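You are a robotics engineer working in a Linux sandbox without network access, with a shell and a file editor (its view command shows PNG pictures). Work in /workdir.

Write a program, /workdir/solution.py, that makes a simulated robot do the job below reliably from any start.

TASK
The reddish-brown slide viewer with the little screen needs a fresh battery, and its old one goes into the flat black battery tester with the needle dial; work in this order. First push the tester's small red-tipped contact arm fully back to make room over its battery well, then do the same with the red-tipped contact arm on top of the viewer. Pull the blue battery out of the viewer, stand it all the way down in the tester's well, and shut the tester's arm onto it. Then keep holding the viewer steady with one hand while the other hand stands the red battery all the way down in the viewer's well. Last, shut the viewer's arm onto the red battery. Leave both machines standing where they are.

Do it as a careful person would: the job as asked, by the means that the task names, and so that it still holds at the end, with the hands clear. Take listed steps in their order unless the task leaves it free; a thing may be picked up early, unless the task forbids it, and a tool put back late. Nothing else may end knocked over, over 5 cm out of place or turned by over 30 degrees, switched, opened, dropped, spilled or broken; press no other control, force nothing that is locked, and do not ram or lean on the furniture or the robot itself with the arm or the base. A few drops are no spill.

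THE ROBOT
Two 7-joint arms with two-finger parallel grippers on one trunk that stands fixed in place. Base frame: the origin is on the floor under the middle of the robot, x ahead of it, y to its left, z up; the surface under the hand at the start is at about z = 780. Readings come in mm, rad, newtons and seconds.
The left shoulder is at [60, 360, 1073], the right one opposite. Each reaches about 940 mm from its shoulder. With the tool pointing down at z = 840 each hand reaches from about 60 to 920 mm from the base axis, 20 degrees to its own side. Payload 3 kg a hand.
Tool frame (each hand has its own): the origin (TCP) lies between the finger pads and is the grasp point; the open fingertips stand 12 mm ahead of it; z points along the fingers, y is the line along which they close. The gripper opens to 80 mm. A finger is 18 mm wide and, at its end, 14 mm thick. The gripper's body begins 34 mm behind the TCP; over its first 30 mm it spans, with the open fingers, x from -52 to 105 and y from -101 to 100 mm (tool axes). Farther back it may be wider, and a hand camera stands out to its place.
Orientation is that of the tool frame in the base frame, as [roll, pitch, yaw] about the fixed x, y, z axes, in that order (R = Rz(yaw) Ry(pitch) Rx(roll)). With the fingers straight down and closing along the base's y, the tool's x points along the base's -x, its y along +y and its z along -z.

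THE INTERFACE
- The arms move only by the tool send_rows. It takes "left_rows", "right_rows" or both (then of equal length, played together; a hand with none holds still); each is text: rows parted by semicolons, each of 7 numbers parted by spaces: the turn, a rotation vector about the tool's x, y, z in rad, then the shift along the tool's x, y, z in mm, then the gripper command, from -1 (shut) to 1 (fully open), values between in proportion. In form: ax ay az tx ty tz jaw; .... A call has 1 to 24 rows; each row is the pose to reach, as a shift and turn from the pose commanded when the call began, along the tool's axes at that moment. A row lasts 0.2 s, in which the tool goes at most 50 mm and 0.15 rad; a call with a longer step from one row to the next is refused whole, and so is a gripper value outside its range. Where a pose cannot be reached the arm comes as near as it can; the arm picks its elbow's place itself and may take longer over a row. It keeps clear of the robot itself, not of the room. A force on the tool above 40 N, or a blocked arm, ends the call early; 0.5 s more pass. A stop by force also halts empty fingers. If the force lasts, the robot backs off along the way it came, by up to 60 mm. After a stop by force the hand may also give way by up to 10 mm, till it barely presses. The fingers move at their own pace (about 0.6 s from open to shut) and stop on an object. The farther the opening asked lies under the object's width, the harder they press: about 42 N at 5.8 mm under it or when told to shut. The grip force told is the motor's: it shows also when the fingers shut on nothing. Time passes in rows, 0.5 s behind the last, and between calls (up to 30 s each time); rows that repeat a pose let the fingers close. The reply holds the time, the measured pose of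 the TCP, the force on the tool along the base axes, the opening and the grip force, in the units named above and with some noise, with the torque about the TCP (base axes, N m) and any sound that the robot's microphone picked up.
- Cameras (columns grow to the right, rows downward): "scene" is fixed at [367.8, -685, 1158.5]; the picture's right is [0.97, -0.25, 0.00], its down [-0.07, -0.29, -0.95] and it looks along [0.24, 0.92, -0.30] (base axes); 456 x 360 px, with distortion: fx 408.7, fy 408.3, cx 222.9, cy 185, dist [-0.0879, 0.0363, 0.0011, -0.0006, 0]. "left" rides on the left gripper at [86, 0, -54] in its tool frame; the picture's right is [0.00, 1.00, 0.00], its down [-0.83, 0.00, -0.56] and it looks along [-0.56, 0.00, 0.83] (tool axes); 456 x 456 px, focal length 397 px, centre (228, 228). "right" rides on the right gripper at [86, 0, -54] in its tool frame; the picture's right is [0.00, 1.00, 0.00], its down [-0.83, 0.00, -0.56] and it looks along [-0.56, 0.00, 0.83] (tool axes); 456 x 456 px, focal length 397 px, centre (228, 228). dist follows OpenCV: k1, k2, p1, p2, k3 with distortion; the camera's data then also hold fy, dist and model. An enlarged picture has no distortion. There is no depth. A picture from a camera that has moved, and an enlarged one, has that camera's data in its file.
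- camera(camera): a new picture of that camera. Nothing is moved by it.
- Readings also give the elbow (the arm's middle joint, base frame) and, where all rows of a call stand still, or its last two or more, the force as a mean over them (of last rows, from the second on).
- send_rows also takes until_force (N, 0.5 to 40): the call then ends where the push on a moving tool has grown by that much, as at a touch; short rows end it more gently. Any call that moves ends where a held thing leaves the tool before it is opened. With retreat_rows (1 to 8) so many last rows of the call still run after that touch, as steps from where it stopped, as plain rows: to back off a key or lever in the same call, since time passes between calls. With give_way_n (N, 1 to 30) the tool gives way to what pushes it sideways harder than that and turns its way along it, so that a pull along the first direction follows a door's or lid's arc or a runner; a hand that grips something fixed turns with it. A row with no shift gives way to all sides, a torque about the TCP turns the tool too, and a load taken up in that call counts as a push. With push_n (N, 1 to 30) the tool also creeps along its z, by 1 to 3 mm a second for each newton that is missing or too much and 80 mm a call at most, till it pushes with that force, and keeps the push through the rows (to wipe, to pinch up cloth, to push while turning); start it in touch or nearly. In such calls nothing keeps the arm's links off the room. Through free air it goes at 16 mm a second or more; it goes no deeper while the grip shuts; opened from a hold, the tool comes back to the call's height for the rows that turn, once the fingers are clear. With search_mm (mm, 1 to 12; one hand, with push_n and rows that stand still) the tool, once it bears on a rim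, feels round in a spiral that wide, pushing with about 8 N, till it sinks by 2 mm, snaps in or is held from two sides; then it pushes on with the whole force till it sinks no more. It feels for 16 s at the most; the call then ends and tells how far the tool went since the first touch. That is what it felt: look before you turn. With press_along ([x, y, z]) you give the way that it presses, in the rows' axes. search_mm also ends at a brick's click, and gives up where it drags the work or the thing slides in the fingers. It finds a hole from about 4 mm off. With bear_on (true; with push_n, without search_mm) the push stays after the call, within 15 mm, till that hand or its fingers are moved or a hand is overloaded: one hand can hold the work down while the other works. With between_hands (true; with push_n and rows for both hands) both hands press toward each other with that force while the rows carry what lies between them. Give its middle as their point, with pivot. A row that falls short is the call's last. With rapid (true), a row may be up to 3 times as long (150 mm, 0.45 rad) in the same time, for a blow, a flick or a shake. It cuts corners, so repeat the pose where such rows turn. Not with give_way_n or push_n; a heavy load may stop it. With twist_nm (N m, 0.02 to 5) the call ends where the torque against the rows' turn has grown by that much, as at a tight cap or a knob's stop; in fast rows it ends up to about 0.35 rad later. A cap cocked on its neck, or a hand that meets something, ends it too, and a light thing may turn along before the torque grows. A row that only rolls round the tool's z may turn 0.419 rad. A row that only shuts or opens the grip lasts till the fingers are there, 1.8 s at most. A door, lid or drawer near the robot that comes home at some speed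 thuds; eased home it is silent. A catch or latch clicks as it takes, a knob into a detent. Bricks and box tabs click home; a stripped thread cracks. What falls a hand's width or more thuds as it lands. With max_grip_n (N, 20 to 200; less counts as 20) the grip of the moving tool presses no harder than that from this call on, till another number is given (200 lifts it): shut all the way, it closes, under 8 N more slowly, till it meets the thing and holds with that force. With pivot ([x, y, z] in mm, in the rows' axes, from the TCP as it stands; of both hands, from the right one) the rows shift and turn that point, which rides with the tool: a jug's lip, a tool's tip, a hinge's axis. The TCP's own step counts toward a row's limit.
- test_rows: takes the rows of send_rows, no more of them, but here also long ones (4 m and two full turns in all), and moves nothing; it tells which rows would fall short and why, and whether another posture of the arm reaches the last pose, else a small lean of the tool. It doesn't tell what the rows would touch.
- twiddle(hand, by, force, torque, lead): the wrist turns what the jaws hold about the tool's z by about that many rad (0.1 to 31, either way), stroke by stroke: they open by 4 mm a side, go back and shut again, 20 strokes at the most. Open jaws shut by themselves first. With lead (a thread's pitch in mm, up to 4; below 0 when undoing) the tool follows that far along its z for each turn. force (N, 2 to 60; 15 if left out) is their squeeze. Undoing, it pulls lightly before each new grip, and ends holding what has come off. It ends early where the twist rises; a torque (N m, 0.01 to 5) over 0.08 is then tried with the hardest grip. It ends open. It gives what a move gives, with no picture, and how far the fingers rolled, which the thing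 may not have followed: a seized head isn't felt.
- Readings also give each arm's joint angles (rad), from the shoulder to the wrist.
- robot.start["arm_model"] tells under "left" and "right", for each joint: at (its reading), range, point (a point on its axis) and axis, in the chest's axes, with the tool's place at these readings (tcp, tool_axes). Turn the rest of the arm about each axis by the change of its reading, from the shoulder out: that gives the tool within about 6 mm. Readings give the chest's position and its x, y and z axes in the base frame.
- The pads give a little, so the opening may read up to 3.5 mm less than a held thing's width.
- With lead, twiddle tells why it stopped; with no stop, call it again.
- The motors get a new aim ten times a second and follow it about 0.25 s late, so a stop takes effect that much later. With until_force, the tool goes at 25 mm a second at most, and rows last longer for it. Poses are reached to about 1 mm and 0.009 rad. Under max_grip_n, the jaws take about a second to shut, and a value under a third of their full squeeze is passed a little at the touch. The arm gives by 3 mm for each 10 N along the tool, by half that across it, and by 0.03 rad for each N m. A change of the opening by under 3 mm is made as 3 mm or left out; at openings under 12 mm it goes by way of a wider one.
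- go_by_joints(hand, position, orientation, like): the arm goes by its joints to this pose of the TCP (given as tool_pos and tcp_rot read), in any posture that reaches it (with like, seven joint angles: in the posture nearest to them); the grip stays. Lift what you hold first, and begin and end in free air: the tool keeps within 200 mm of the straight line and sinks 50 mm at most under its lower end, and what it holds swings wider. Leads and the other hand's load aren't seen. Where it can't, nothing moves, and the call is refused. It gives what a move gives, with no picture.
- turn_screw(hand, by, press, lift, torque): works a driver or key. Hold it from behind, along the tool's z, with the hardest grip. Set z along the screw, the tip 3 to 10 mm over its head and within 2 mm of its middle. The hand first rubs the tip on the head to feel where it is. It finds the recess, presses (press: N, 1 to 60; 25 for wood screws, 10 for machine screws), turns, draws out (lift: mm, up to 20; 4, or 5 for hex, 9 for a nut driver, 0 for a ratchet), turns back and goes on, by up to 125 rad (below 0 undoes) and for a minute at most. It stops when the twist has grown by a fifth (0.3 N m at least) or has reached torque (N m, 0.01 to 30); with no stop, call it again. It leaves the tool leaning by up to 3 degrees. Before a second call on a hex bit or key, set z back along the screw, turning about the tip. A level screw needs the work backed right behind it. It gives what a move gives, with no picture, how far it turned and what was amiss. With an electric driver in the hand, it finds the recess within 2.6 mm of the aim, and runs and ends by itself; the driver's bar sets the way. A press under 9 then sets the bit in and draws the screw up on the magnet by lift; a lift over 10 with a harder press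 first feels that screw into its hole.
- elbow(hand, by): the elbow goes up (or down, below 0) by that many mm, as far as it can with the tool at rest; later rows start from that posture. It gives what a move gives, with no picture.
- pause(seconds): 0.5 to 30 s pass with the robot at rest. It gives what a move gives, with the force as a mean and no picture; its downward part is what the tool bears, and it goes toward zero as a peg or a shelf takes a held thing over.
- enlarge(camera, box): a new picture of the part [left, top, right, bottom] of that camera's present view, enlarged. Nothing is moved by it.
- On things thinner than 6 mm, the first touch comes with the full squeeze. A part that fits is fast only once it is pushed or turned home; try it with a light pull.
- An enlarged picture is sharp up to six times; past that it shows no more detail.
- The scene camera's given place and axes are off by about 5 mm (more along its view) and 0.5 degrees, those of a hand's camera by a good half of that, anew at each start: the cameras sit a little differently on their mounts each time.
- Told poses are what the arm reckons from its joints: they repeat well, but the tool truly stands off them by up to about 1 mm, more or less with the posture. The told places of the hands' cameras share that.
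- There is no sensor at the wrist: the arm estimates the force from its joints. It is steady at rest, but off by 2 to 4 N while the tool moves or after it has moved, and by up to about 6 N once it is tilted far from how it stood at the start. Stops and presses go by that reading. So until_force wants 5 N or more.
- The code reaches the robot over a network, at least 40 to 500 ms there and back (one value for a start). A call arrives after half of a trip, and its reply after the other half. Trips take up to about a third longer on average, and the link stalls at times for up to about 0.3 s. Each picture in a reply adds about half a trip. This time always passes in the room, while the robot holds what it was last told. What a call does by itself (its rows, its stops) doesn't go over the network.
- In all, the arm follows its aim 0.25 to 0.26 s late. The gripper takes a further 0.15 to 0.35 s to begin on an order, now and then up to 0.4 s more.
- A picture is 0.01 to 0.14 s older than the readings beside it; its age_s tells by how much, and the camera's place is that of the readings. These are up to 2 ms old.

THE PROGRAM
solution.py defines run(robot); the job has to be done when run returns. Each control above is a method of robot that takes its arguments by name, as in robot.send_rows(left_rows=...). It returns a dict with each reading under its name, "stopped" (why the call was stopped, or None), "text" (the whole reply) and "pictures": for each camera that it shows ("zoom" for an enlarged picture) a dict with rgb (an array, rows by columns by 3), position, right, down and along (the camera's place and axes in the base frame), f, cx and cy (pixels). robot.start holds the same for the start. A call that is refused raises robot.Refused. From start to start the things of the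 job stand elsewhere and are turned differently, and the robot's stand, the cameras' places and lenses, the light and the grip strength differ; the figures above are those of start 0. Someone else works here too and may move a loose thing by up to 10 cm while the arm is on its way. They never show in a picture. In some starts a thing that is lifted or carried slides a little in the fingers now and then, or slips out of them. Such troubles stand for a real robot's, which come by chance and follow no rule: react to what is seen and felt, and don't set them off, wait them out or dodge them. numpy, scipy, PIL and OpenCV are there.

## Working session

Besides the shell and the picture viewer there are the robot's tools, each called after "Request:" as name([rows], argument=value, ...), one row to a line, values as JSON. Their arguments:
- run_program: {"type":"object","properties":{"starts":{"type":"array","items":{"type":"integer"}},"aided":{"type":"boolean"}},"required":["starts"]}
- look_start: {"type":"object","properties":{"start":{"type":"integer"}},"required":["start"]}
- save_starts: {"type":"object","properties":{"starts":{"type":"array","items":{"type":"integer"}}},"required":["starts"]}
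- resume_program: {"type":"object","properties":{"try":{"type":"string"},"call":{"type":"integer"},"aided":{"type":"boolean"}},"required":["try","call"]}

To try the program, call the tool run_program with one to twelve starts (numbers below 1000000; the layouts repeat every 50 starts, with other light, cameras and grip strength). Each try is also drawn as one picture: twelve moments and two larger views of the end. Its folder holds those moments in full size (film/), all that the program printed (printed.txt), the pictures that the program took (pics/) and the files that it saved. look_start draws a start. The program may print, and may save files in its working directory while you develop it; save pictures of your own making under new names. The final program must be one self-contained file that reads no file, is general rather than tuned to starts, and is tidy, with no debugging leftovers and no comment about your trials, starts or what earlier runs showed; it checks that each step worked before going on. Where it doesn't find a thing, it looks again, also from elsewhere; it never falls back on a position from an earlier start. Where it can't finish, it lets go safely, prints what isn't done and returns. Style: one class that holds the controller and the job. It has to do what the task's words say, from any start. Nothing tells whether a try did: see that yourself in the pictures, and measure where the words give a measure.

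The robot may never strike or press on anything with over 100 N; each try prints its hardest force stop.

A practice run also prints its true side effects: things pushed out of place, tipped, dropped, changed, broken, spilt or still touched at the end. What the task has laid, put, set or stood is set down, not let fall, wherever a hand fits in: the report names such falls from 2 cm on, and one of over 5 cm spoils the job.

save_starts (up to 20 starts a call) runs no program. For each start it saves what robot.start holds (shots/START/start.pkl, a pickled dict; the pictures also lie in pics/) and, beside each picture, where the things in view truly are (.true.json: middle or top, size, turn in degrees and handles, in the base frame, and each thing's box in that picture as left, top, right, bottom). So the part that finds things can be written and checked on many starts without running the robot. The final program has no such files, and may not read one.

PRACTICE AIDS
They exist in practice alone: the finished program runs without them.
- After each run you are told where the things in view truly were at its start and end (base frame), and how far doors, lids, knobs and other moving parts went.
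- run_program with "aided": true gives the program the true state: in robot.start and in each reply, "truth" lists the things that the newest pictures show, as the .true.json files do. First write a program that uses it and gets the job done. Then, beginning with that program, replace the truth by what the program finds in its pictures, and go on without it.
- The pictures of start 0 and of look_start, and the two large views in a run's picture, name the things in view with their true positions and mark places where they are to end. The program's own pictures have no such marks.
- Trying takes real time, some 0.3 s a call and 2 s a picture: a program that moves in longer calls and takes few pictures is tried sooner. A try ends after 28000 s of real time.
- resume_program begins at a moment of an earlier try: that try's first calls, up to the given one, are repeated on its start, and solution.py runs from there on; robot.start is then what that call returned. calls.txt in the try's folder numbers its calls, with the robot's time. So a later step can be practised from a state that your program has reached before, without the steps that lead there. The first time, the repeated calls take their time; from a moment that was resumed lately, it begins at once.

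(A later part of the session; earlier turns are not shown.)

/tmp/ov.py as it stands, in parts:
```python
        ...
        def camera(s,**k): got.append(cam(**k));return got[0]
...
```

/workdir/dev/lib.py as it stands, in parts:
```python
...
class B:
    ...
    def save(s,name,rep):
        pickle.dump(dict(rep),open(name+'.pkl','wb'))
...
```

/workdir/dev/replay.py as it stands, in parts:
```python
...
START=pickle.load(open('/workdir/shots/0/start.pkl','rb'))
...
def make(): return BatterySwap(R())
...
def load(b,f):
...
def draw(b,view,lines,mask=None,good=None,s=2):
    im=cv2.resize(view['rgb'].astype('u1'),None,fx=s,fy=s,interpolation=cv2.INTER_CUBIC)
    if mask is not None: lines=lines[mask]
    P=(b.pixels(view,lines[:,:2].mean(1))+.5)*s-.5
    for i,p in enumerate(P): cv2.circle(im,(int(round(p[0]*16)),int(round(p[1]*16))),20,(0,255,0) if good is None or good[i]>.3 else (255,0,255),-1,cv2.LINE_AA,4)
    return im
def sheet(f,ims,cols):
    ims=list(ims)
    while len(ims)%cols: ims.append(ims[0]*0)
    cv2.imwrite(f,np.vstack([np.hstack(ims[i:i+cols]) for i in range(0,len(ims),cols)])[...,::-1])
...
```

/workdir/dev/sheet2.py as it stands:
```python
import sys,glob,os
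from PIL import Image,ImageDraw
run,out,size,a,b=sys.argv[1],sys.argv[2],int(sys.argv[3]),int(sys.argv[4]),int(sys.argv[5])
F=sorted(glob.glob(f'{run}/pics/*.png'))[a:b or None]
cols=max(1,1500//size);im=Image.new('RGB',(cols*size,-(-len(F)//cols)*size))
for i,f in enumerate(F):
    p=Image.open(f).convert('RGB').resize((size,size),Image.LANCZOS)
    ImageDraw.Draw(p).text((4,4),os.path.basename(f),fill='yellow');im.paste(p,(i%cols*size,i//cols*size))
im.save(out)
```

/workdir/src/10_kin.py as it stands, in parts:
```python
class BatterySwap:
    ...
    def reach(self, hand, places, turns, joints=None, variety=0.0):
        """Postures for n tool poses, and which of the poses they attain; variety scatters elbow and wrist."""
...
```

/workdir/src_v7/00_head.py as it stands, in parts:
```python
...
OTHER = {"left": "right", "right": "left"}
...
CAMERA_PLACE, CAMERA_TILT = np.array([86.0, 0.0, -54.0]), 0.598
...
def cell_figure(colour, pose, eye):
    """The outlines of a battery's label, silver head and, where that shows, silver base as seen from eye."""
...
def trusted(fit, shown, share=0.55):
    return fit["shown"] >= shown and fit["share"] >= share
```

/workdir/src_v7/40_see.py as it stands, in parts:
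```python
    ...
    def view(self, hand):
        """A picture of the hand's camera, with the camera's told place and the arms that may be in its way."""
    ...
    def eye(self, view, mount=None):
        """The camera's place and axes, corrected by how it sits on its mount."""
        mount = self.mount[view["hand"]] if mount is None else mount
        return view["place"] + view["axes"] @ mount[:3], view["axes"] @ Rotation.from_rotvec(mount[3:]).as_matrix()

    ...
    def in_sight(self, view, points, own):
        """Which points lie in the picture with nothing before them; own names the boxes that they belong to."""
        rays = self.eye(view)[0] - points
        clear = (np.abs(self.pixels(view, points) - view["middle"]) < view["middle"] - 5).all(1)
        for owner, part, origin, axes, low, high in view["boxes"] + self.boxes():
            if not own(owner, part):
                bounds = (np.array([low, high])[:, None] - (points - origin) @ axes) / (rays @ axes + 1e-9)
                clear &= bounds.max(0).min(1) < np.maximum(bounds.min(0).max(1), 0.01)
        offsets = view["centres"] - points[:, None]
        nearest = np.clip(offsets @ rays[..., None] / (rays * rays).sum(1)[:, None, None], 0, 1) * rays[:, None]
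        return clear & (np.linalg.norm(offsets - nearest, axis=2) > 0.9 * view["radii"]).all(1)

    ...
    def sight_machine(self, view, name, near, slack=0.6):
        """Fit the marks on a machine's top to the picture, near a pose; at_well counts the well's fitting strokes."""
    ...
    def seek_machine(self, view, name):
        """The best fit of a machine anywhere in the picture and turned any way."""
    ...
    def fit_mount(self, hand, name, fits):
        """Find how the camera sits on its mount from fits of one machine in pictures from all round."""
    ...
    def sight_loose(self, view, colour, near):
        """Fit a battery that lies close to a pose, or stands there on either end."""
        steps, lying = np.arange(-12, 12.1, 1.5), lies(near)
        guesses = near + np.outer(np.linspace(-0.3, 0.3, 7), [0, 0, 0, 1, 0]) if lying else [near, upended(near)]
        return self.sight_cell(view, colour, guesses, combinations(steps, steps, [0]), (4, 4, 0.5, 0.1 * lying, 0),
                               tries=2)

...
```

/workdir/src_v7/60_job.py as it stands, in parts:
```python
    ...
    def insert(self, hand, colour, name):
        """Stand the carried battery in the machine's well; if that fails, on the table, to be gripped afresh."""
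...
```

View /tmp/a.png

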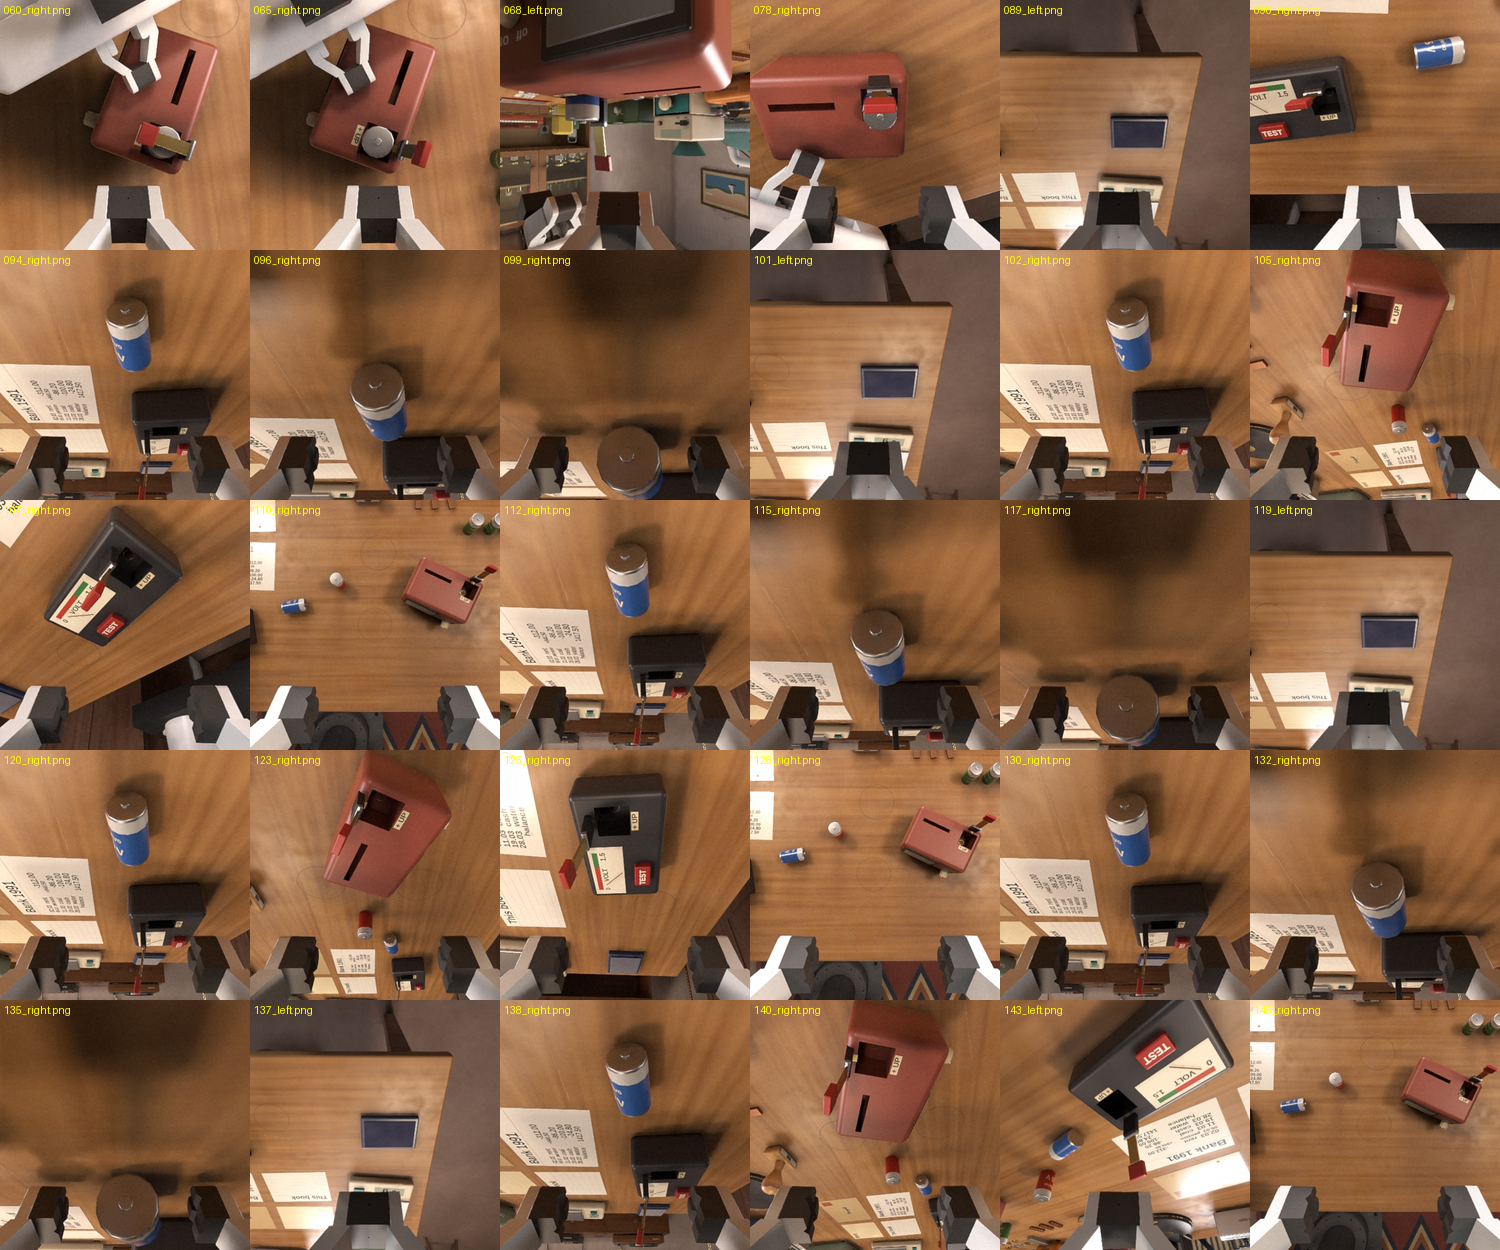

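View /tmp/b.png

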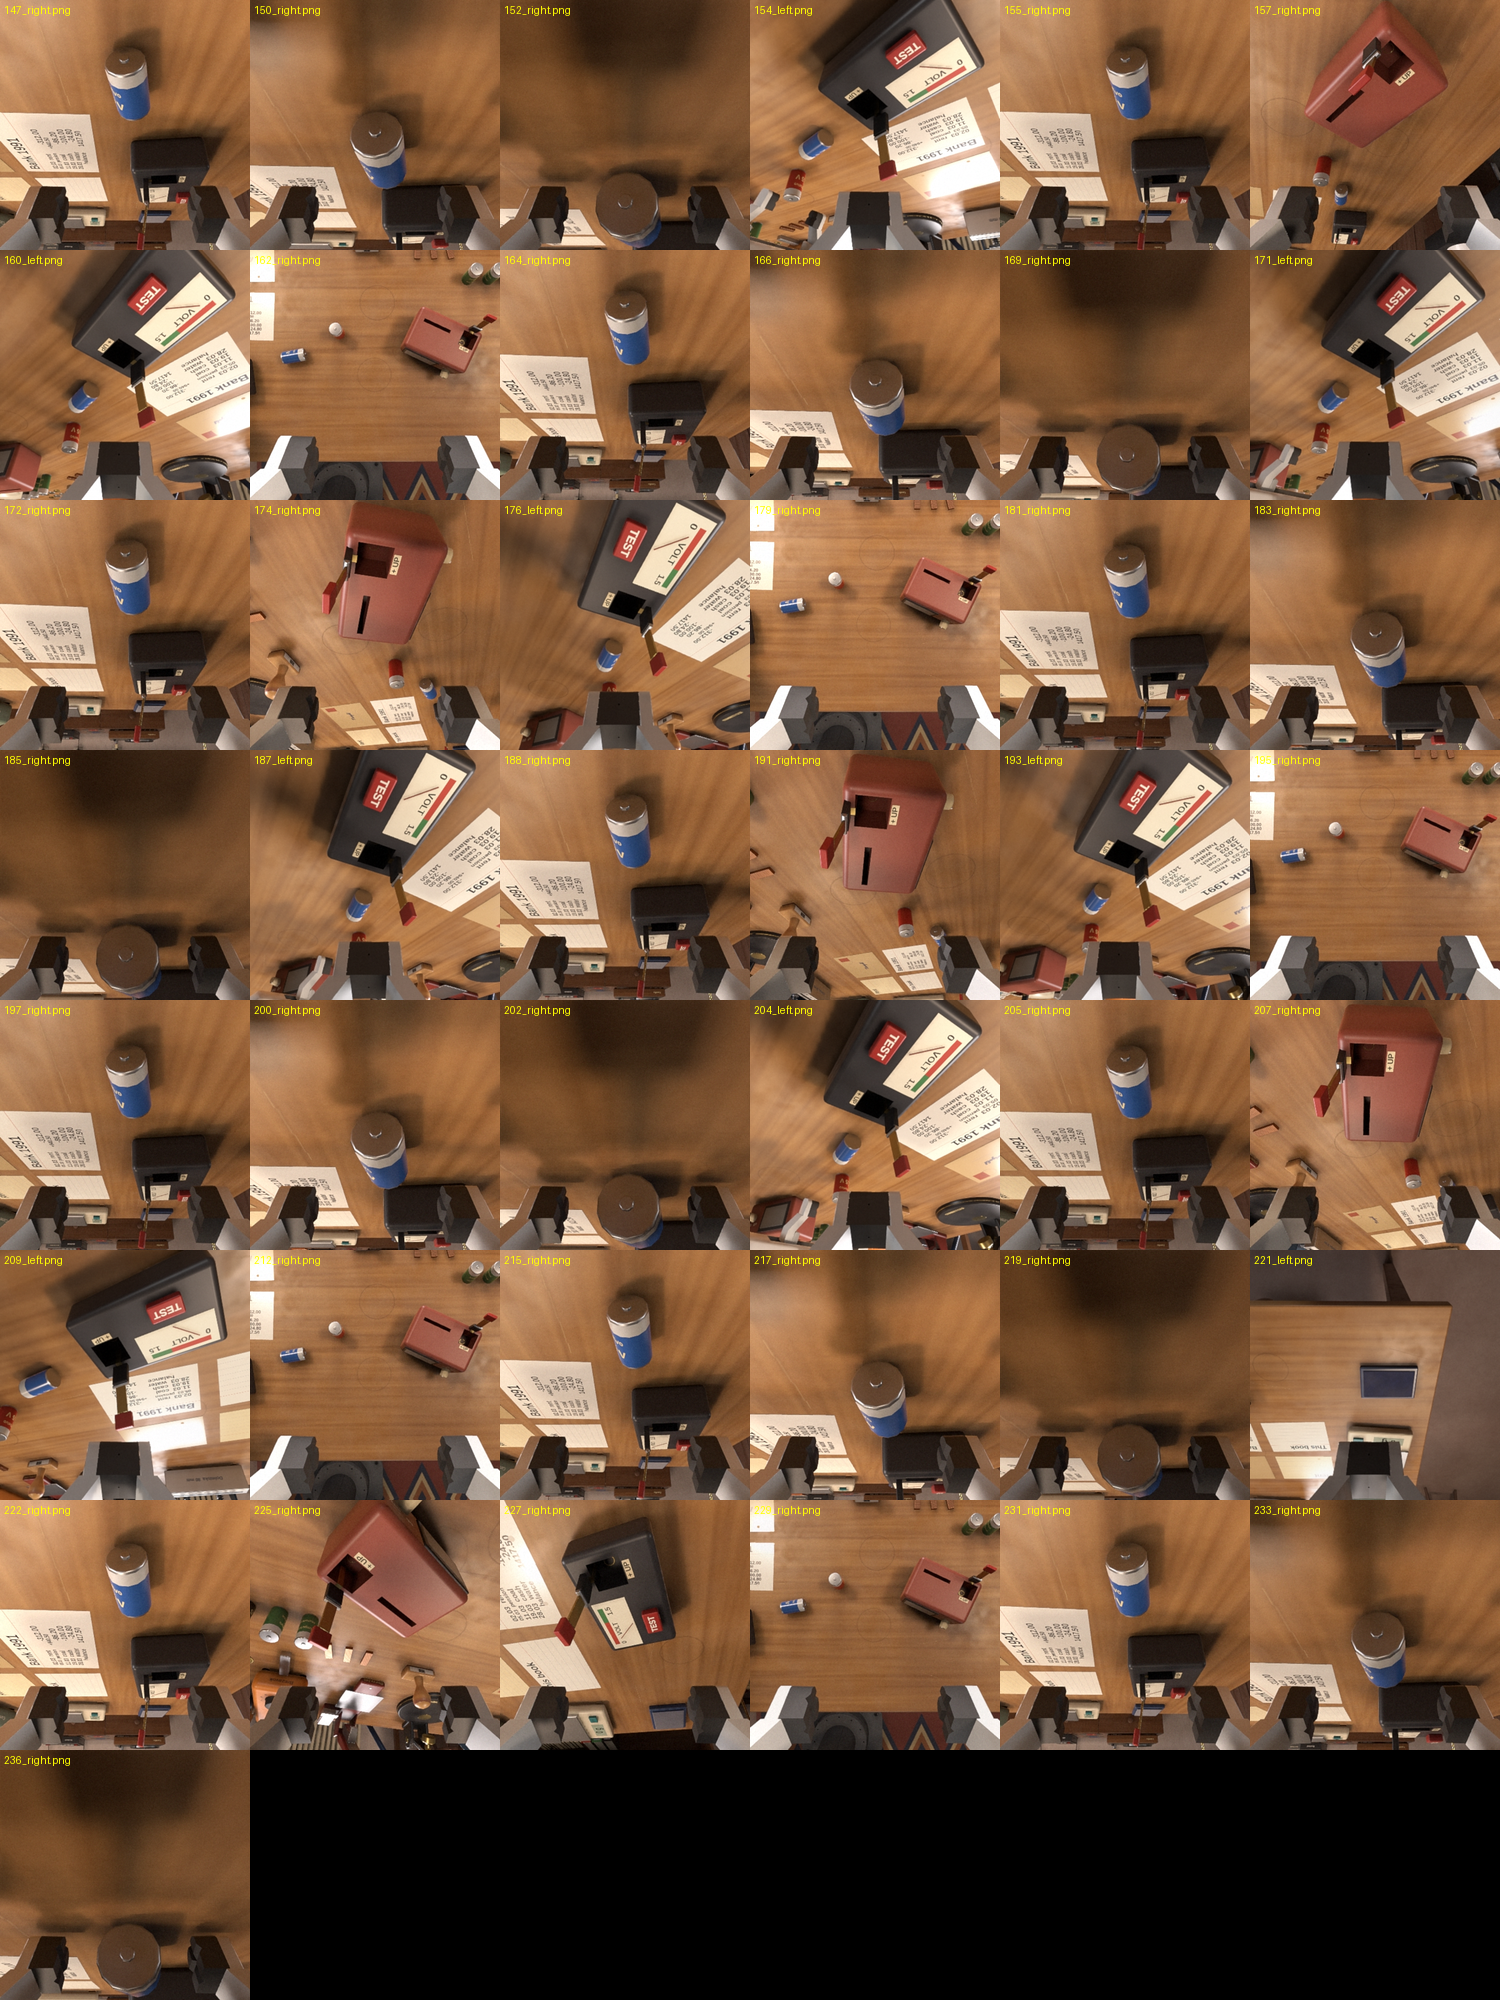

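```bash
cd /workdir && cat dev/replay.py | head -60; ls runs/033_start302; cat runs/033_start302/pics/099_right.json | head -c 900; ls dev
```

```text
import sys,pickle,glob,re,numpy as np,cv2,time
sys.path.insert(0,'/workdir')
import solution as S
from solution import *
START=pickle.load(open('/workdir/shots/0/start.pkl','rb'))
class R:
    start=START
    class Refused(Exception): pass
def make(): return BatterySwap(R())
def truth_pose(T,name):
    w=[t for t in T if t['name'].endswith('well') and name in t['name']]
    return np.array([*w[0]['top'][:2],780,np.radians(w[0]['yaw'])]) if w else None
def load(b,f):
    d=pickle.load(open(f,'rb'));b.state=dict(START,**d['state']);T=d['truth']
    for name in('viewer','tester'):
        p=truth_pose(T,name)
        if p is not None:
            b.machine[name]=p
            b.loaded[name]=any(t['name']=='battery' and np.hypot(*(t['centre'][:2]-p[:2]))<5 and t['centre'][2]<780+FLOOR[name]+28 for t in T)
        for t in T:
            if t['name']==name+' contact arm': b.angle[name]=np.radians(t['now'])
    b.robot.camera=lambda camera:dict(pictures={camera:d['pic']})
    return d,b.view(d['hand'])
def draw(b,view,lines,mask=None,good=None,s=2):
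    im=cv2.resize(view['rgb'].astype('u1'),None,fx=s,fy=s,interpolation=cv2.INTER_CUBIC)
    if mask is not None: lines=lines[mask]
    P=(b.pixels(view,lines[:,:2].mean(1))+.5)*s-.5
    for i,p in enumerate(P): cv2.circle(im,(int(round(p[0]*16)),int(round(p[1]*16))),20,(0,255,0) if good is None or good[i]>.3 else (255,0,255),-1,cv2.LINE_AA,4)
    return im
def sheet(f,ims,cols):
    ims=list(ims)
    while len(ims)%cols: ims.append(ims[0]*0)
    cv2.imwrite(f,np.vstack([np.hstack(ims[i:i+cols]) for i in range(0,len(ims),cols)])[...,::-1])
def wrap(a): return (a+np.pi)%(2*np.pi)-np.pi
def load2(b,f):
    d=pickle.load(open(f,'rb'));b.state=dict(START,**d['state'])
    for k,v in d['me'].items(): setattr(b,k,v)
    b.robot.camera=lambda camera:dict(pictures={camera:d['pic']})
    return d,b.view(d['hand'])
def crop(b,view,figs,centre,half=70,s=4):
    c=np.rint(b.pixels(view,centre[None])[0]).astype(int);M=np.array([[s,0,-(c[0]-half-.5)*s-.5],[0,s,-(c[1]-half-.5)*s-.5]],float)
    im=cv2.warpAffine((255*(view['rgb']/255)**.6).astype('u1'),M,(2*half*s,2*half*s),flags=cv2.INTER_CUBIC)
    for lines,col in figs:
        for p in b.pixels(view,lines[:,:2].mean(1))@M[:,:2].T+M[:,2]: cv2.circle(im,(int(round(p[0]*16)),int(round(p[1]*16))),22,col,-1,cv2.LINE_AA,4)
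    return im
calls.txt
film
film.png
pics
printed.txt
solution.py
{"position": [636.7, -130.9, 813.6], "right": [-0.9999, -0.0178, 0.0009], "down": [-0.0089, 0.5403, 0.8414], "along": [-0.0154, 0.8413, -0.5403], "f": 396.9, "cx": 228.0, "cy": 228.0, "age_s": 0.04}aid.py
creep.py
dbg1.py
evalplan.py
ex1.py
ex2.py
ex3.py
ex4.py
ex5.py
ex6.py
fake.py
holdtrace.py
ik0.py
kin.py
layouts.py
lib.py
meas.py
mkresume.py
mock.py
mock_carry.py
mock_dbg.py
mounts.pkl
plan0.py
rel.py
replay.py
sheet.py
sheet2.py
showpk.py
solution_028.py
solution_032.py
summ.py
t_all.py
t_arm.py
t_cal.py
t_cal2.py
t_cells.py
t_dim.py
t_dim2.py
t_fig.py
t_fig2.py
t_flip.py
t_inwell.py
t_load.py
t_load2.py
t_low.py
t_mach.py
t_mach_show.py
t_margin.py
t_marks.py
t_marks2.py
t_recal.py
t_red.py
t_rel.py
t_seek.py
t_seek2.py
t_show.py
t_start.py
t_start2.py
t_well.py
```

```bash
cd /workdir && python3 dev/sheet2.py runs/033_start305 /tmp/a.png 250 28 40; python3 dev/sheet2.py runs/033_start301 /tmp/b.png 250 31 43; python3 dev/sheet2.py runs/033_start303 /tmp/c.png 250 29 41; python3 - <<'E'
from PIL import Image
ims=[Image.open(f'/tmp/{c}.png') for c in 'abc']
o=Image.new('RGB',(1500,sum(i.height for i in ims)));y=0
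for i in ims:o.paste(i,(0,y));y+=i.height
o.save('/tmp/s.png')
E
```

```text
(no output)
```

View /tmp/s.png

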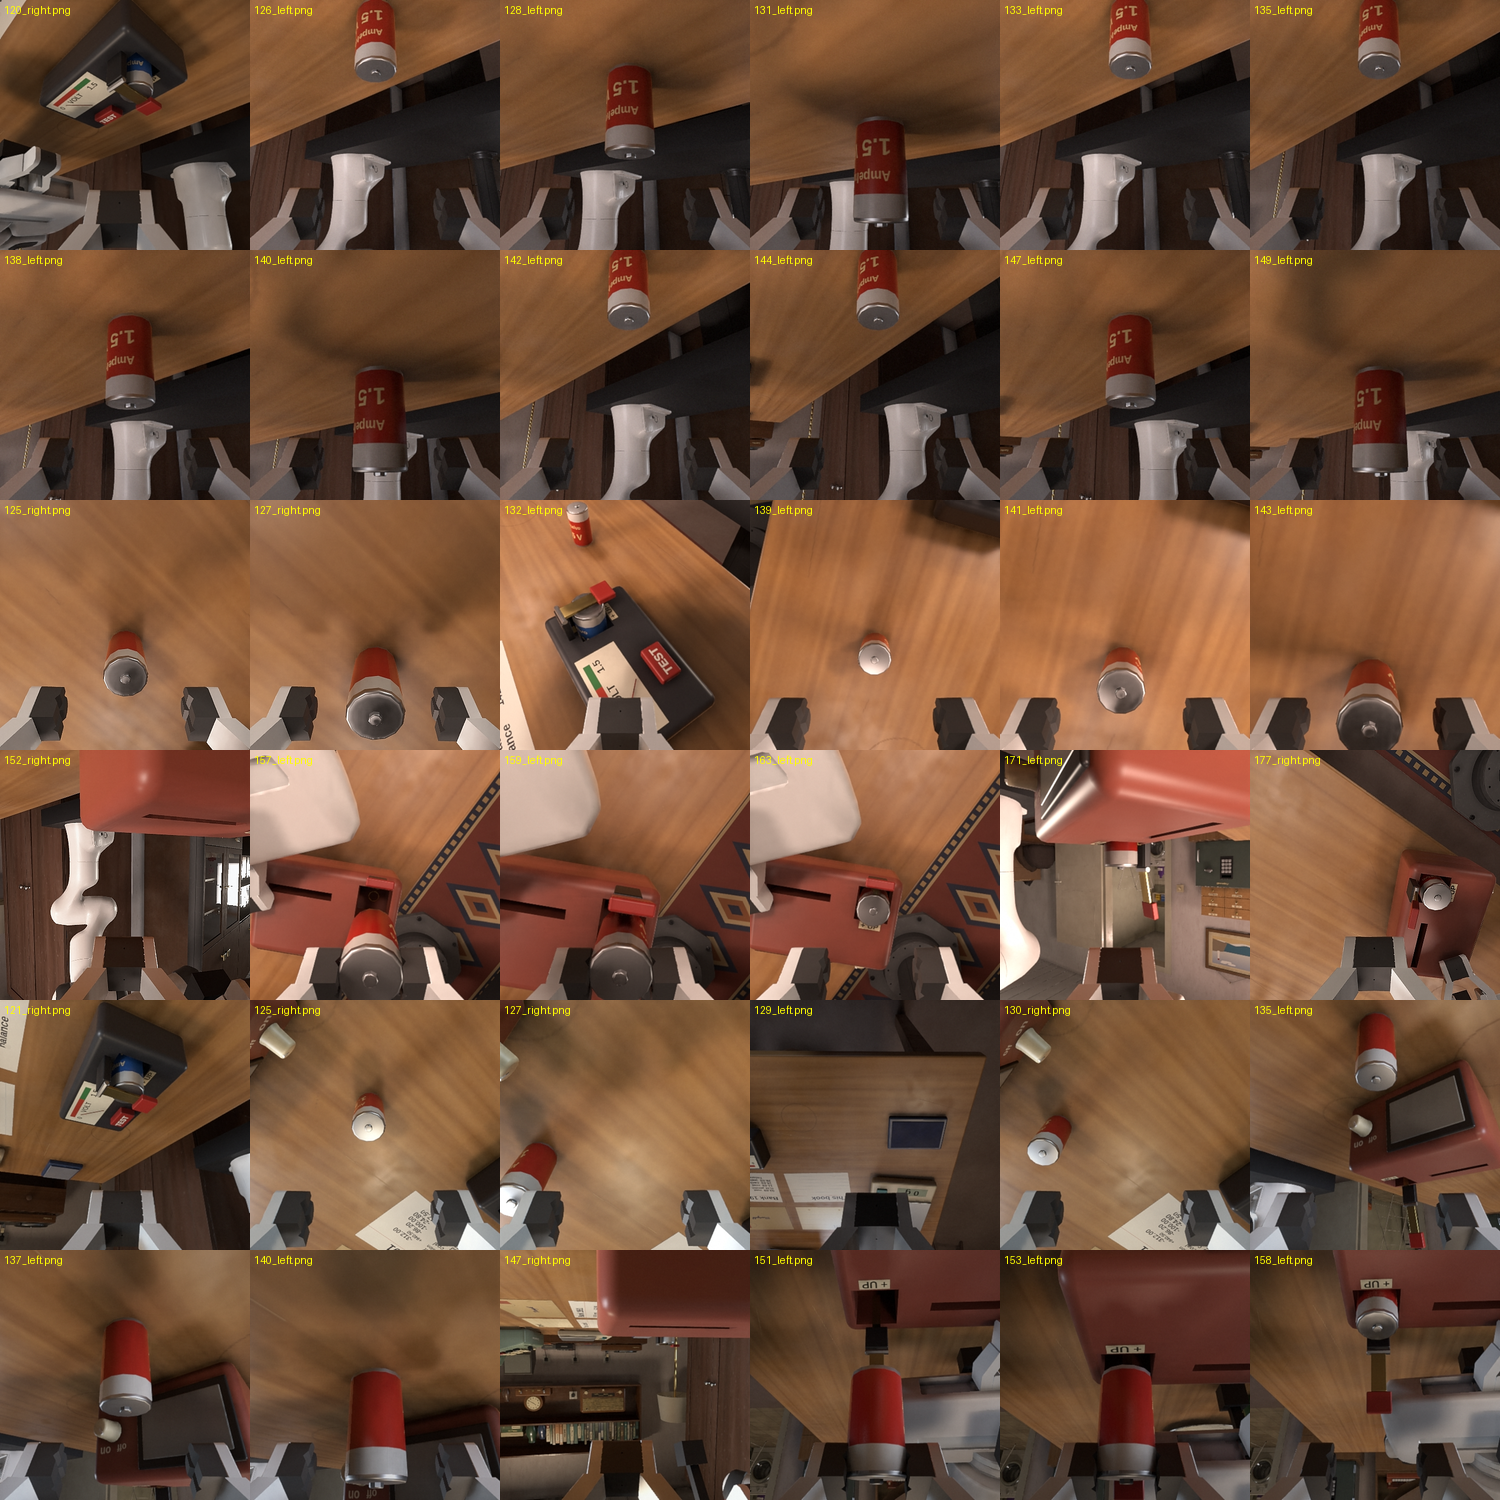

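```bash
cd /workdir && export OMP_NUM_THREADS=1 && cat > dev/t_last.py <<'E'
import sys,json,glob
sys.path.insert(0,'/workdir/dev')
from replay import *
from PIL import Image
def frompng(b,f,gap=56):
    j=json.load(open(f[:-4]+'.json'));hand=f[:-4].split('_')[-1]
    pic=dict(j,rgb=np.array(Image.open(f).convert('RGB')))
    C=np.stack([j[k] for k in('right','down','along')],1)
    s,c=np.sin(CAMERA_TILT),np.cos(CAMERA_TILT)
    L=np.array([[0,1,0],[-c,0,-s],[-s,0,c]]).T
    turn=Rotation.from_matrix(C@L.T).as_matrix();tcp=np.array(j['position'])-turn@CAMERA_PLACE
    q,ok=b.reach(hand,tcp[None],turn[None])
    st=dict(START);st[hand+'_tool_pos']=tcp;st[hand+'_tcp_rot']=Rotation.from_matrix(turn).as_euler('xyz');st[hand+'_joint angles']=q[0];st[hand+'_gripper_width']=gap
    st[OTHER[hand]+'_joint angles']=b.rest[OTHER[hand]]
    b.state=st;b.robot.camera=lambda camera:dict(pictures={camera:pic})
    return b.view(hand),tcp
if __name__=='__main__':
    np.set_printoptions(precision=2,suppress=True)
    for run,col,pose,groups in (('033_start302','blue',[632,-15,793,-1.45,np.pi/2],[(94,96,99),(112,115,117),(181,183,185)]),
                       ('033_start305','red',[487,-114,805,0,0],[(126,128,131),(135,138,140),(144,147,149)])):
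        for g in groups:
            b=make();p=np.array(pose,float)
            for n in g:
                v,tcp=frompng(b,glob.glob(f'/workdir/runs/{run}/pics/{n:03d}_*.png')[0])
                fit=b.sight_loose(v,col,p);p=fit['pose'] if trusted(fit,20,.4) else p
                print(run,n,tcp,'shown %.0f share %.2f'%(fit['shown'],fit['share']),fit['pose'])
E
python3 dev/t_last.py; python3 dev/sheet2.py runs/033_start302 /tmp/a.png 250 7 19
```

```text
033_start302 94 [634.4  -30.65 881.23] shown 68 share 0.63 [630.06 -19.09 793.9   -1.4    1.57]
033_start302 96 [634.56 -29.44 829.2 ] shown 68 share 0.82 [630.49 -20.91 794.78  -1.39   1.57]
033_start302 99 [634.9  -30.64 797.55] shown 55 share 0.56 [630.33 -20.63 794.58  -1.38   1.57]
033_start302 112 [634.67 -32.23 883.03] shown 68 share 0.70 [630.57 -19.22 793.85  -1.4    1.57]
033_start302 115 [634.6  -30.83 831.34] shown 68 share 0.81 [630.6  -20.58 794.44  -1.39   1.57]
033_start302 117 [634.56 -31.63 798.43] shown 62 share 0.63 [630.67 -22.95 794.48  -1.39   1.57]
033_start302 181 [633.55 -31.78 883.26] shown 68 share 0.66 [630.2  -19.25 793.81  -1.4    1.57]
033_start302 183 [634.76 -31.08 830.98] shown 68 share 0.82 [630.66 -20.74 794.61  -1.39   1.57]
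033_start302 185 [634.7  -31.38 797.99] shown 60 share 0.55 [630.63 -20.19 794.29  -1.38   1.57]
033_start305 126 [ 490.06 -117.8   910.18] shown 62 share 0.82 [ 480.9  -110.79  804.79    0.      0.  ]
033_start305 128 [ 489.51 -114.36  857.71] shown 68 share 0.80 [ 480.84 -110.6   804.64    0.      0.  ]
033_start305 131 [ 489.61 -114.36  825.71] shown 66 share 0.68 [ 480.97 -110.69  804.51    0.      0.  ]
033_start305 135 [ 489.09 -114.69  911.1 ] shown 59 share 0.83 [ 481.27 -109.92  804.83    0.      0.  ]
033_start305 138 [ 489.18 -114.98  857.93] shown 68 share 0.88 [ 481.3  -110.08  804.88    0.      0.  ]
033_start305 140 [ 489.1  -114.96  826.12] shown 66 share 0.77 [ 481.56 -109.92  804.64    0.      0.  ]
033_start305 144 [ 488.78 -115.51  910.61] shown 58 share 0.85 [ 481.98 -109.38  804.96    0.      0.  ]
033_start305 147 [ 489.14 -115.    858.22] shown 68 share 0.88 [ 481.74 -109.56  804.87    0.      0.  ]
033_start305 149 [ 488.45 -115.1   826.05] shown 66 share 0.74 [ 481.56 -109.38  804.72    0.      0.  ]
```

View /tmp/a.png

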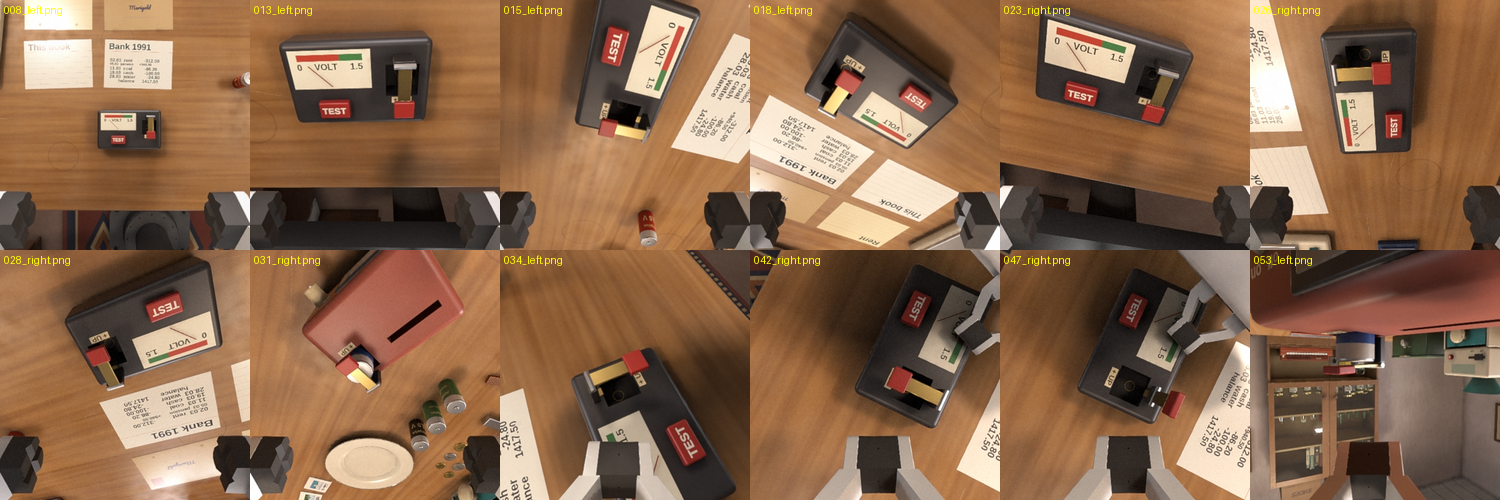

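```bash
cd /workdir && export OMP_NUM_THREADS=1 && ls runs/033_start305/pics/*.png | sed 's/.*\///' | head -18 | tr '\n' ' '; echo; cat > dev/t_last2.py <<'E'
import sys
sys.path.insert(0,'/workdir/dev')
from t_last import *
np.set_printoptions(precision=3,suppress=True)
def P(run,n): return glob.glob(f'/workdir/runs/{run}/pics/{n:03d}_*.png')[0]
def calib(b,run,nums,tester):
    b.machine['tester']=np.array(tester,float);fits=[]
    for n in nums:
        v,_=frompng(b,P(run,n),80);fits.append(b.sight_machine(v,'tester',b.machine['tester'],4))
    b.fit_mount(v['hand'],'tester',fits);print('mount',b.mount[v['hand']],b.machine['tester'])
def nums(run,hand,k):
    return [int(f.split('/')[-1][:3]) for f in sorted(glob.glob(f'/workdir/runs/{run}/pics/*_{hand}.png'))]
if __name__=='__main__':
    ims=[]
    for run,col,pose,cal,tester,viewer,groups in (
        ('033_start302','blue',[632,-15,793,-1.45,np.pi/2],(23,26,28),[585,90,780,-np.pi/2],[654,-360,780,np.radians(-116)],[(94,96,99),(112,115,117),(181,183,185)]),
        ('033_start305','red',[487,-114,805,0,0],[int(a) for a in sys.argv[1:4]],[585,140,780,-np.pi/2],[633,-284,780,np.radians(152)],[(126,128,131),(135,138,140),(144,147,149)])):
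        b=make();calib(b,run,cal,tester);b.machine['viewer']=np.array(viewer)
        for g in groups:
            p=np.array(pose,float)
            for n in g:
                v,tcp=frompng(b,P(run,n));b.loose[col]=p
                fit=b.sight_loose(v,col,p);p=fit['pose'] if trusted(fit,20,.4) else p
                print(run,n,tcp,'shown %.0f share %.2f'%(fit['shown'],fit['share']),fit['pose'])
            ims.append(draw(b,v,cell_figure(col,fit['pose'],b.eye(v)[0]),fit['mask'],fit['trust'],1))
    sheet('/tmp/s.png',ims,3)
E
python3 dev/t_last2.py $(ls runs/033_start305/pics/*_left.png | sed 's/.*\///;s/_.*//' | sed -n 4,6p)
```

```text
000_left.png 000_right.png 000_scene.png 001_left.png 002_right.png 003_left.png 004_right.png 009_left.png 011_left.png 014_left.png 019_right.png 022_right.png 024_right.png 027_right.png 031_left.png 039_right.png 044_right.png 049_right.png 
mount [-1.798  1.532  5.359  0.004  0.     0.001] [584.677  89.828 780.     -1.566]
033_start302 94 [634.398 -30.645 881.226] shown 68 share 0.73 [631.926 -15.466 793.234  -1.396   1.571]
033_start302 96 [634.56  -29.436 829.198] shown 68 share 0.82 [632.235 -16.072 792.953  -1.393   1.571]
033_start302 99 [634.903 -30.645 797.548] shown 4 share 0.15 [631.636 -16.182 793.016  -1.381   1.571]
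033_start302 112 [634.673 -32.232 883.028] shown 68 share 0.75 [632.28  -15.291 793.129  -1.395   1.571]
033_start302 115 [634.602 -30.829 831.34 ] shown 68 share 0.82 [632.216 -15.85  792.829  -1.395   1.571]
033_start302 117 [634.564 -31.632 798.43 ] shown 0 share 0.00 [633.716 -26.35  792.829  -1.395   1.571]Traceback (most recent call last):
  File "/workdir/dev/t_last2.py", line 25, in <module>
    ims.append(draw(b,v,cell_figure(col,fit['pose'],b.eye(v)[0]),fit['mask'],fit['trust'],1))
                                                                 ~~~^^^^^^^^
KeyError: 'mask'
```

```bash
cd /workdir && export OMP_NUM_THREADS=1 && sed -i "s/            ims.append(draw.*/            if 'mask' in fit: ims.append(draw(b,v,cell_figure(col,fit['pose'],b.eye(v)[0]),fit['mask'],fit['trust'],1))/" dev/t_last2.py && echo BEFORE && python3 dev/t_last2.py 9 11 14 | grep -E " (99|117|185|131|140|149) |mount" ; python3 - <<'E'
p='src/40_see.py'
s=open(p).read()
old="""                clear &= bounds.max(0).min(1) < np.maximum(bounds.min(0).max(1), 0.01)
"""
new="""                clear &= np.minimum(bounds.max(0).min(1), 1) < np.maximum(bounds.min(0).max(1), 0.01)
"""
assert old in s
open(p,'w').write(s.replace(old,new))
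E
./mk.sh; echo AFTER; python3 dev/t_last2.py 9 11 14 | grep -E " (99|117|185|131|140|149) |mount"
cat > /tmp/t.py <<'E'
import sys
sys.path.insert(0,'/workdir/dev')
from t_last2 import *
b=make();run='033_start302';calib(b,run,(23,26,28),[585,90,780,-np.pi/2])
for n in (42,47,90,107):
    v,_=frompng(b,P(run,n),0);f=b.seek_machine(v,'tester');print(n,f['shown'],f['share'],f['pose'][:2],np.degrees(f['pose'][3]))
E
python3 /tmp/t.py; sed -n 62,76p runs/033_start302/calls.txt
```

```text
BEFORE
mount [-1.798  1.532  5.359  0.004  0.     0.001] [584.677  89.828 780.     -1.566]
033_start302 99 [634.903 -30.645 797.548] shown 4 share 0.15 [631.636 -16.182 793.016  -1.381   1.571]
033_start302 117 [634.564 -31.632 798.43 ] shown 0 share 0.00 [633.716 -26.35  792.829  -1.395   1.571]
033_start302 185 [634.698 -31.38  797.989] shown 1 share 0.05 [631.92  -17.335 792.933  -1.4     1.571]
mount [-2.179 -0.814 -4.968  0.005 -0.002 -0.   ] [584.116 141.124 780.     -1.568]
033_start305 131 [ 489.61  -114.365  825.708] shown 6 share 1.00 [ 486.546 -112.457  805.171    0.       0.   ]
033_start305 140 [ 489.099 -114.965  826.123] shown 3 share 1.00 [ 487.347 -112.6    805.339    0.       0.   ]
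033_start305 149 [ 488.446 -115.097  826.051] shown 24 share 0.75 [ 486.274 -112.078  805.258    0.       0.   ]
AFTER
mount [-1.798  1.532  5.359  0.004  0.     0.001] [584.677  89.828 780.     -1.566]
033_start302 99 [634.903 -30.645 797.548] shown 54 share 0.56 [632.05  -15.308 792.572  -1.388   1.571]
033_start302 117 [634.564 -31.632 798.43 ] shown 63 share 0.62 [632.503 -18.98  792.693  -1.393   1.571]
033_start302 185 [634.698 -31.38  797.989] shown 58 share 0.57 [632.141 -14.629 792.393  -1.387   1.571]
mount [-2.179 -0.814 -4.968  0.005 -0.002 -0.   ] [584.116 141.124 780.     -1.568]
033_start305 131 [ 489.61  -114.365  825.708] shown 66 share 0.68 [ 486.405 -112.236  805.095    0.       0.   ]
033_start305 140 [ 489.099 -114.965  826.123] shown 66 share 0.77 [ 486.651 -112.272  805.219    0.       0.   ]
033_start305 149 [ 488.446 -115.097  826.051] shown 66 share 0.74 [ 486.324 -112.368  805.306    0.       0.   ]
mount [-1.798  1.532  5.359  0.004  0.     0.001] [584.677  89.828 780.     -1.566]
42 152.0 0.7380156227585787 [584.115  90.759] -89.72819163140569
47 145.0 0.7123206706950473 [585.88   91.643] -88.77702053741903
90 95.0 0.9473684210526315 [590.052 101.419] -82.12689943158774
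107 138.0 0.9927536231884058 [590.356 102.122] -81.9957402052548
62 106.2 s camera
63 107.5 s send_rows
64 109.2 s send_rows
65 110.3 s send_rows
66 112.3 s send_rows
67 113.9 s send_rows
68 116.2 s go_by_joints
69 118.3 s go_by_joints
70 120.3 s go_by_joints
71 120.3 s camera
72 122.0 s camera
73 125.6 s send_rows
74 127.7 s go_by_joints
75 127.7 s camera
76 130.6 s send_rows
```

```bash
cd /workdir && cat > solution.py <<'E'
def run(robot):
    s = robot.start
    print(s["left_tool_pos"], s["right_tool_pos"], s["right_gripper_width"], s["text"][-200:])
    for cam in ("scene", "right"):
        r = robot.camera(camera=cam)
        print([(t["name"], t.get("centre", t.get("top")), t.get("yaw")) for t in r["truth"] if t["name"] in ("battery", "tester well", "battery tester")])
E
```

```text
(no output)
```

Request:
resume_program(try="033_start302", call=69, aided=true)

```text
start 302: the program ran to its end; ended at 118 s after 2 calls; force stops 0; side effects: battery blue is still touched; picture: runs/034_start302/film.png
truly, at the start (base frame, mm): tester contact arm middle [577.0, 90.0, 846.0], turned to -0.0 degrees (shut 0.0, open 100.0); viewer contact arm middle [647.0, -357.0, 877.0], turned to 1.8 degrees (shut 0.0, open 100.0); battery middle [654.0, -360.0, 850.0], turned 64.0 degrees; tester well top [585.0, 90.0, 795.0], turned -90.0 degrees; slide viewer middle [656.0, -316.0, 827.0], turned -116.0 degrees; battery middle [682.0, -108.0, 805.0], turned 170.0 degrees; viewer battery well top [654.0, -360.0, 825.0], turned -116.0 degrees; stamp pad middle [550.0, 500.0, 787.0], turned 90.0 degrees; viewer switch middle [592.0, -329.0, 816.0], turned to 0.0 degrees (shut 0.0, open 60.0); tare key middle [702.0, 436.0, 805.0], slid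 to -0.0 (shut 0.0, open 4.0); rechargeable battery middle [800.0, -390.0, 805.0], turned -71.0 degrees; rechargeable battery middle [800.0, -435.0, 805.0], turned -180.0 degrees; letter scale middle [770.0, 480.0, 794.0], turned -95.0 degrees
truly, at the end (base frame, mm): tester contact arm middle [613.0, 91.0, 873.0], turned to 100.0 degrees (shut 0.0, open 100.0); viewer contact arm middle [678.0, -371.0, 903.0], turned to 100.0 degrees (shut 0.0, open 100.0); battery middle [655.0, -359.0, 934.0], turned 65.0 degrees; tester well top [587.0, 91.0, 795.0], turned -89.0 degrees; slide viewer middle [656.0, -315.0, 827.0], turned -115.0 degrees; battery middle [682.0, -108.0, 805.0], turned 170.0 degrees; viewer battery well top [654.0, -359.0, 825.0], turned -115.0 degrees; rechargeable battery middle [800.0, -390.0, 805.0], turned -71.0 degrees; staple strip middle [865.0, -280.0, 783.0], turned -90.0 degrees; rubber stamp middle [875.0, -170.0, 819.0], turned -90.0 degrees; stamp pad middle [550.0, 500.0, 787.0], turned 90.0 degrees; tare key middle [702.0, 436.0, 805.0], slid to -0.0 (shut 0.0, open 4.0); desk stapler lever middle [1076.0, -252.0, 867.0], turned to -0.0 degrees (shut 0.0, open 36.0); test key middle [561.0, 152.0, 824.0], slid to -0.0 (shut 0.0, open 4.0)
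truly, parts that move: tester contact arm turns from 0 (shut) to 100 (open) degrees: -0 at the start, -0 to 100 on the way, 100 at the end; viewer contact arm turns from 0 (shut) to 100 (open) degrees: 1.8 at the start, 1.8 to 100 on the way, 100 at the end; viewer switch turns from 0 (shut) to 60 (open) degrees: 0 at the start, 0 to 0 on the way, 0 at the end; tare key slides from 0 (shut) to 4 (open) mm: -0 at the start, -0 to -0 on the way, -0 at the end; test key slides from 0 (shut) to 4 (open) mm: -0 at the start, -0 to -0 on the way, -0 at the end; desk stapler lever turns from 0 (shut) to 36 (open) degrees: -0 at the start, -0 to -0 on the way, -0 at the end
[379.7, 470.7, 1080.2] [654.5, -359.0, 955.1] 24.7 157, 0.265, 0.168, 2.044, -0.079, 0.812, -2.613]
right_elbow: [222.0, -372.2, 1356.1]
chest position: [-0.4, -0.1, 1073.0]
chest axes: [[1.0, 0.0002, 0.0001], [-0.0002, 1.0, 0.0], [-0.0001, 0.0, 1.0]]
[('battery', [655.0, -359.0, 934.0], 65.0), ('tester well', [587.0, 91.0, 795.0], -89.0), ('battery', [682.0, -108.0, 805.0], 170.0), ('battery', [800.0, -480.0, 805.0], -157.0)]
[('battery', [655.0, -359.0, 934.0], 65.0), ('tester well', [587.0, 91.0, 795.0], -89.0), ('battery', [682.0, -108.0, 805.0], 170.0)]
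```

```bash
cd /workdir && cat > solution.py <<'E'
def run(robot):
    print(robot.start["stopped"])
    print(robot.start["text"][:900])
E
```

```text
(no output)
```

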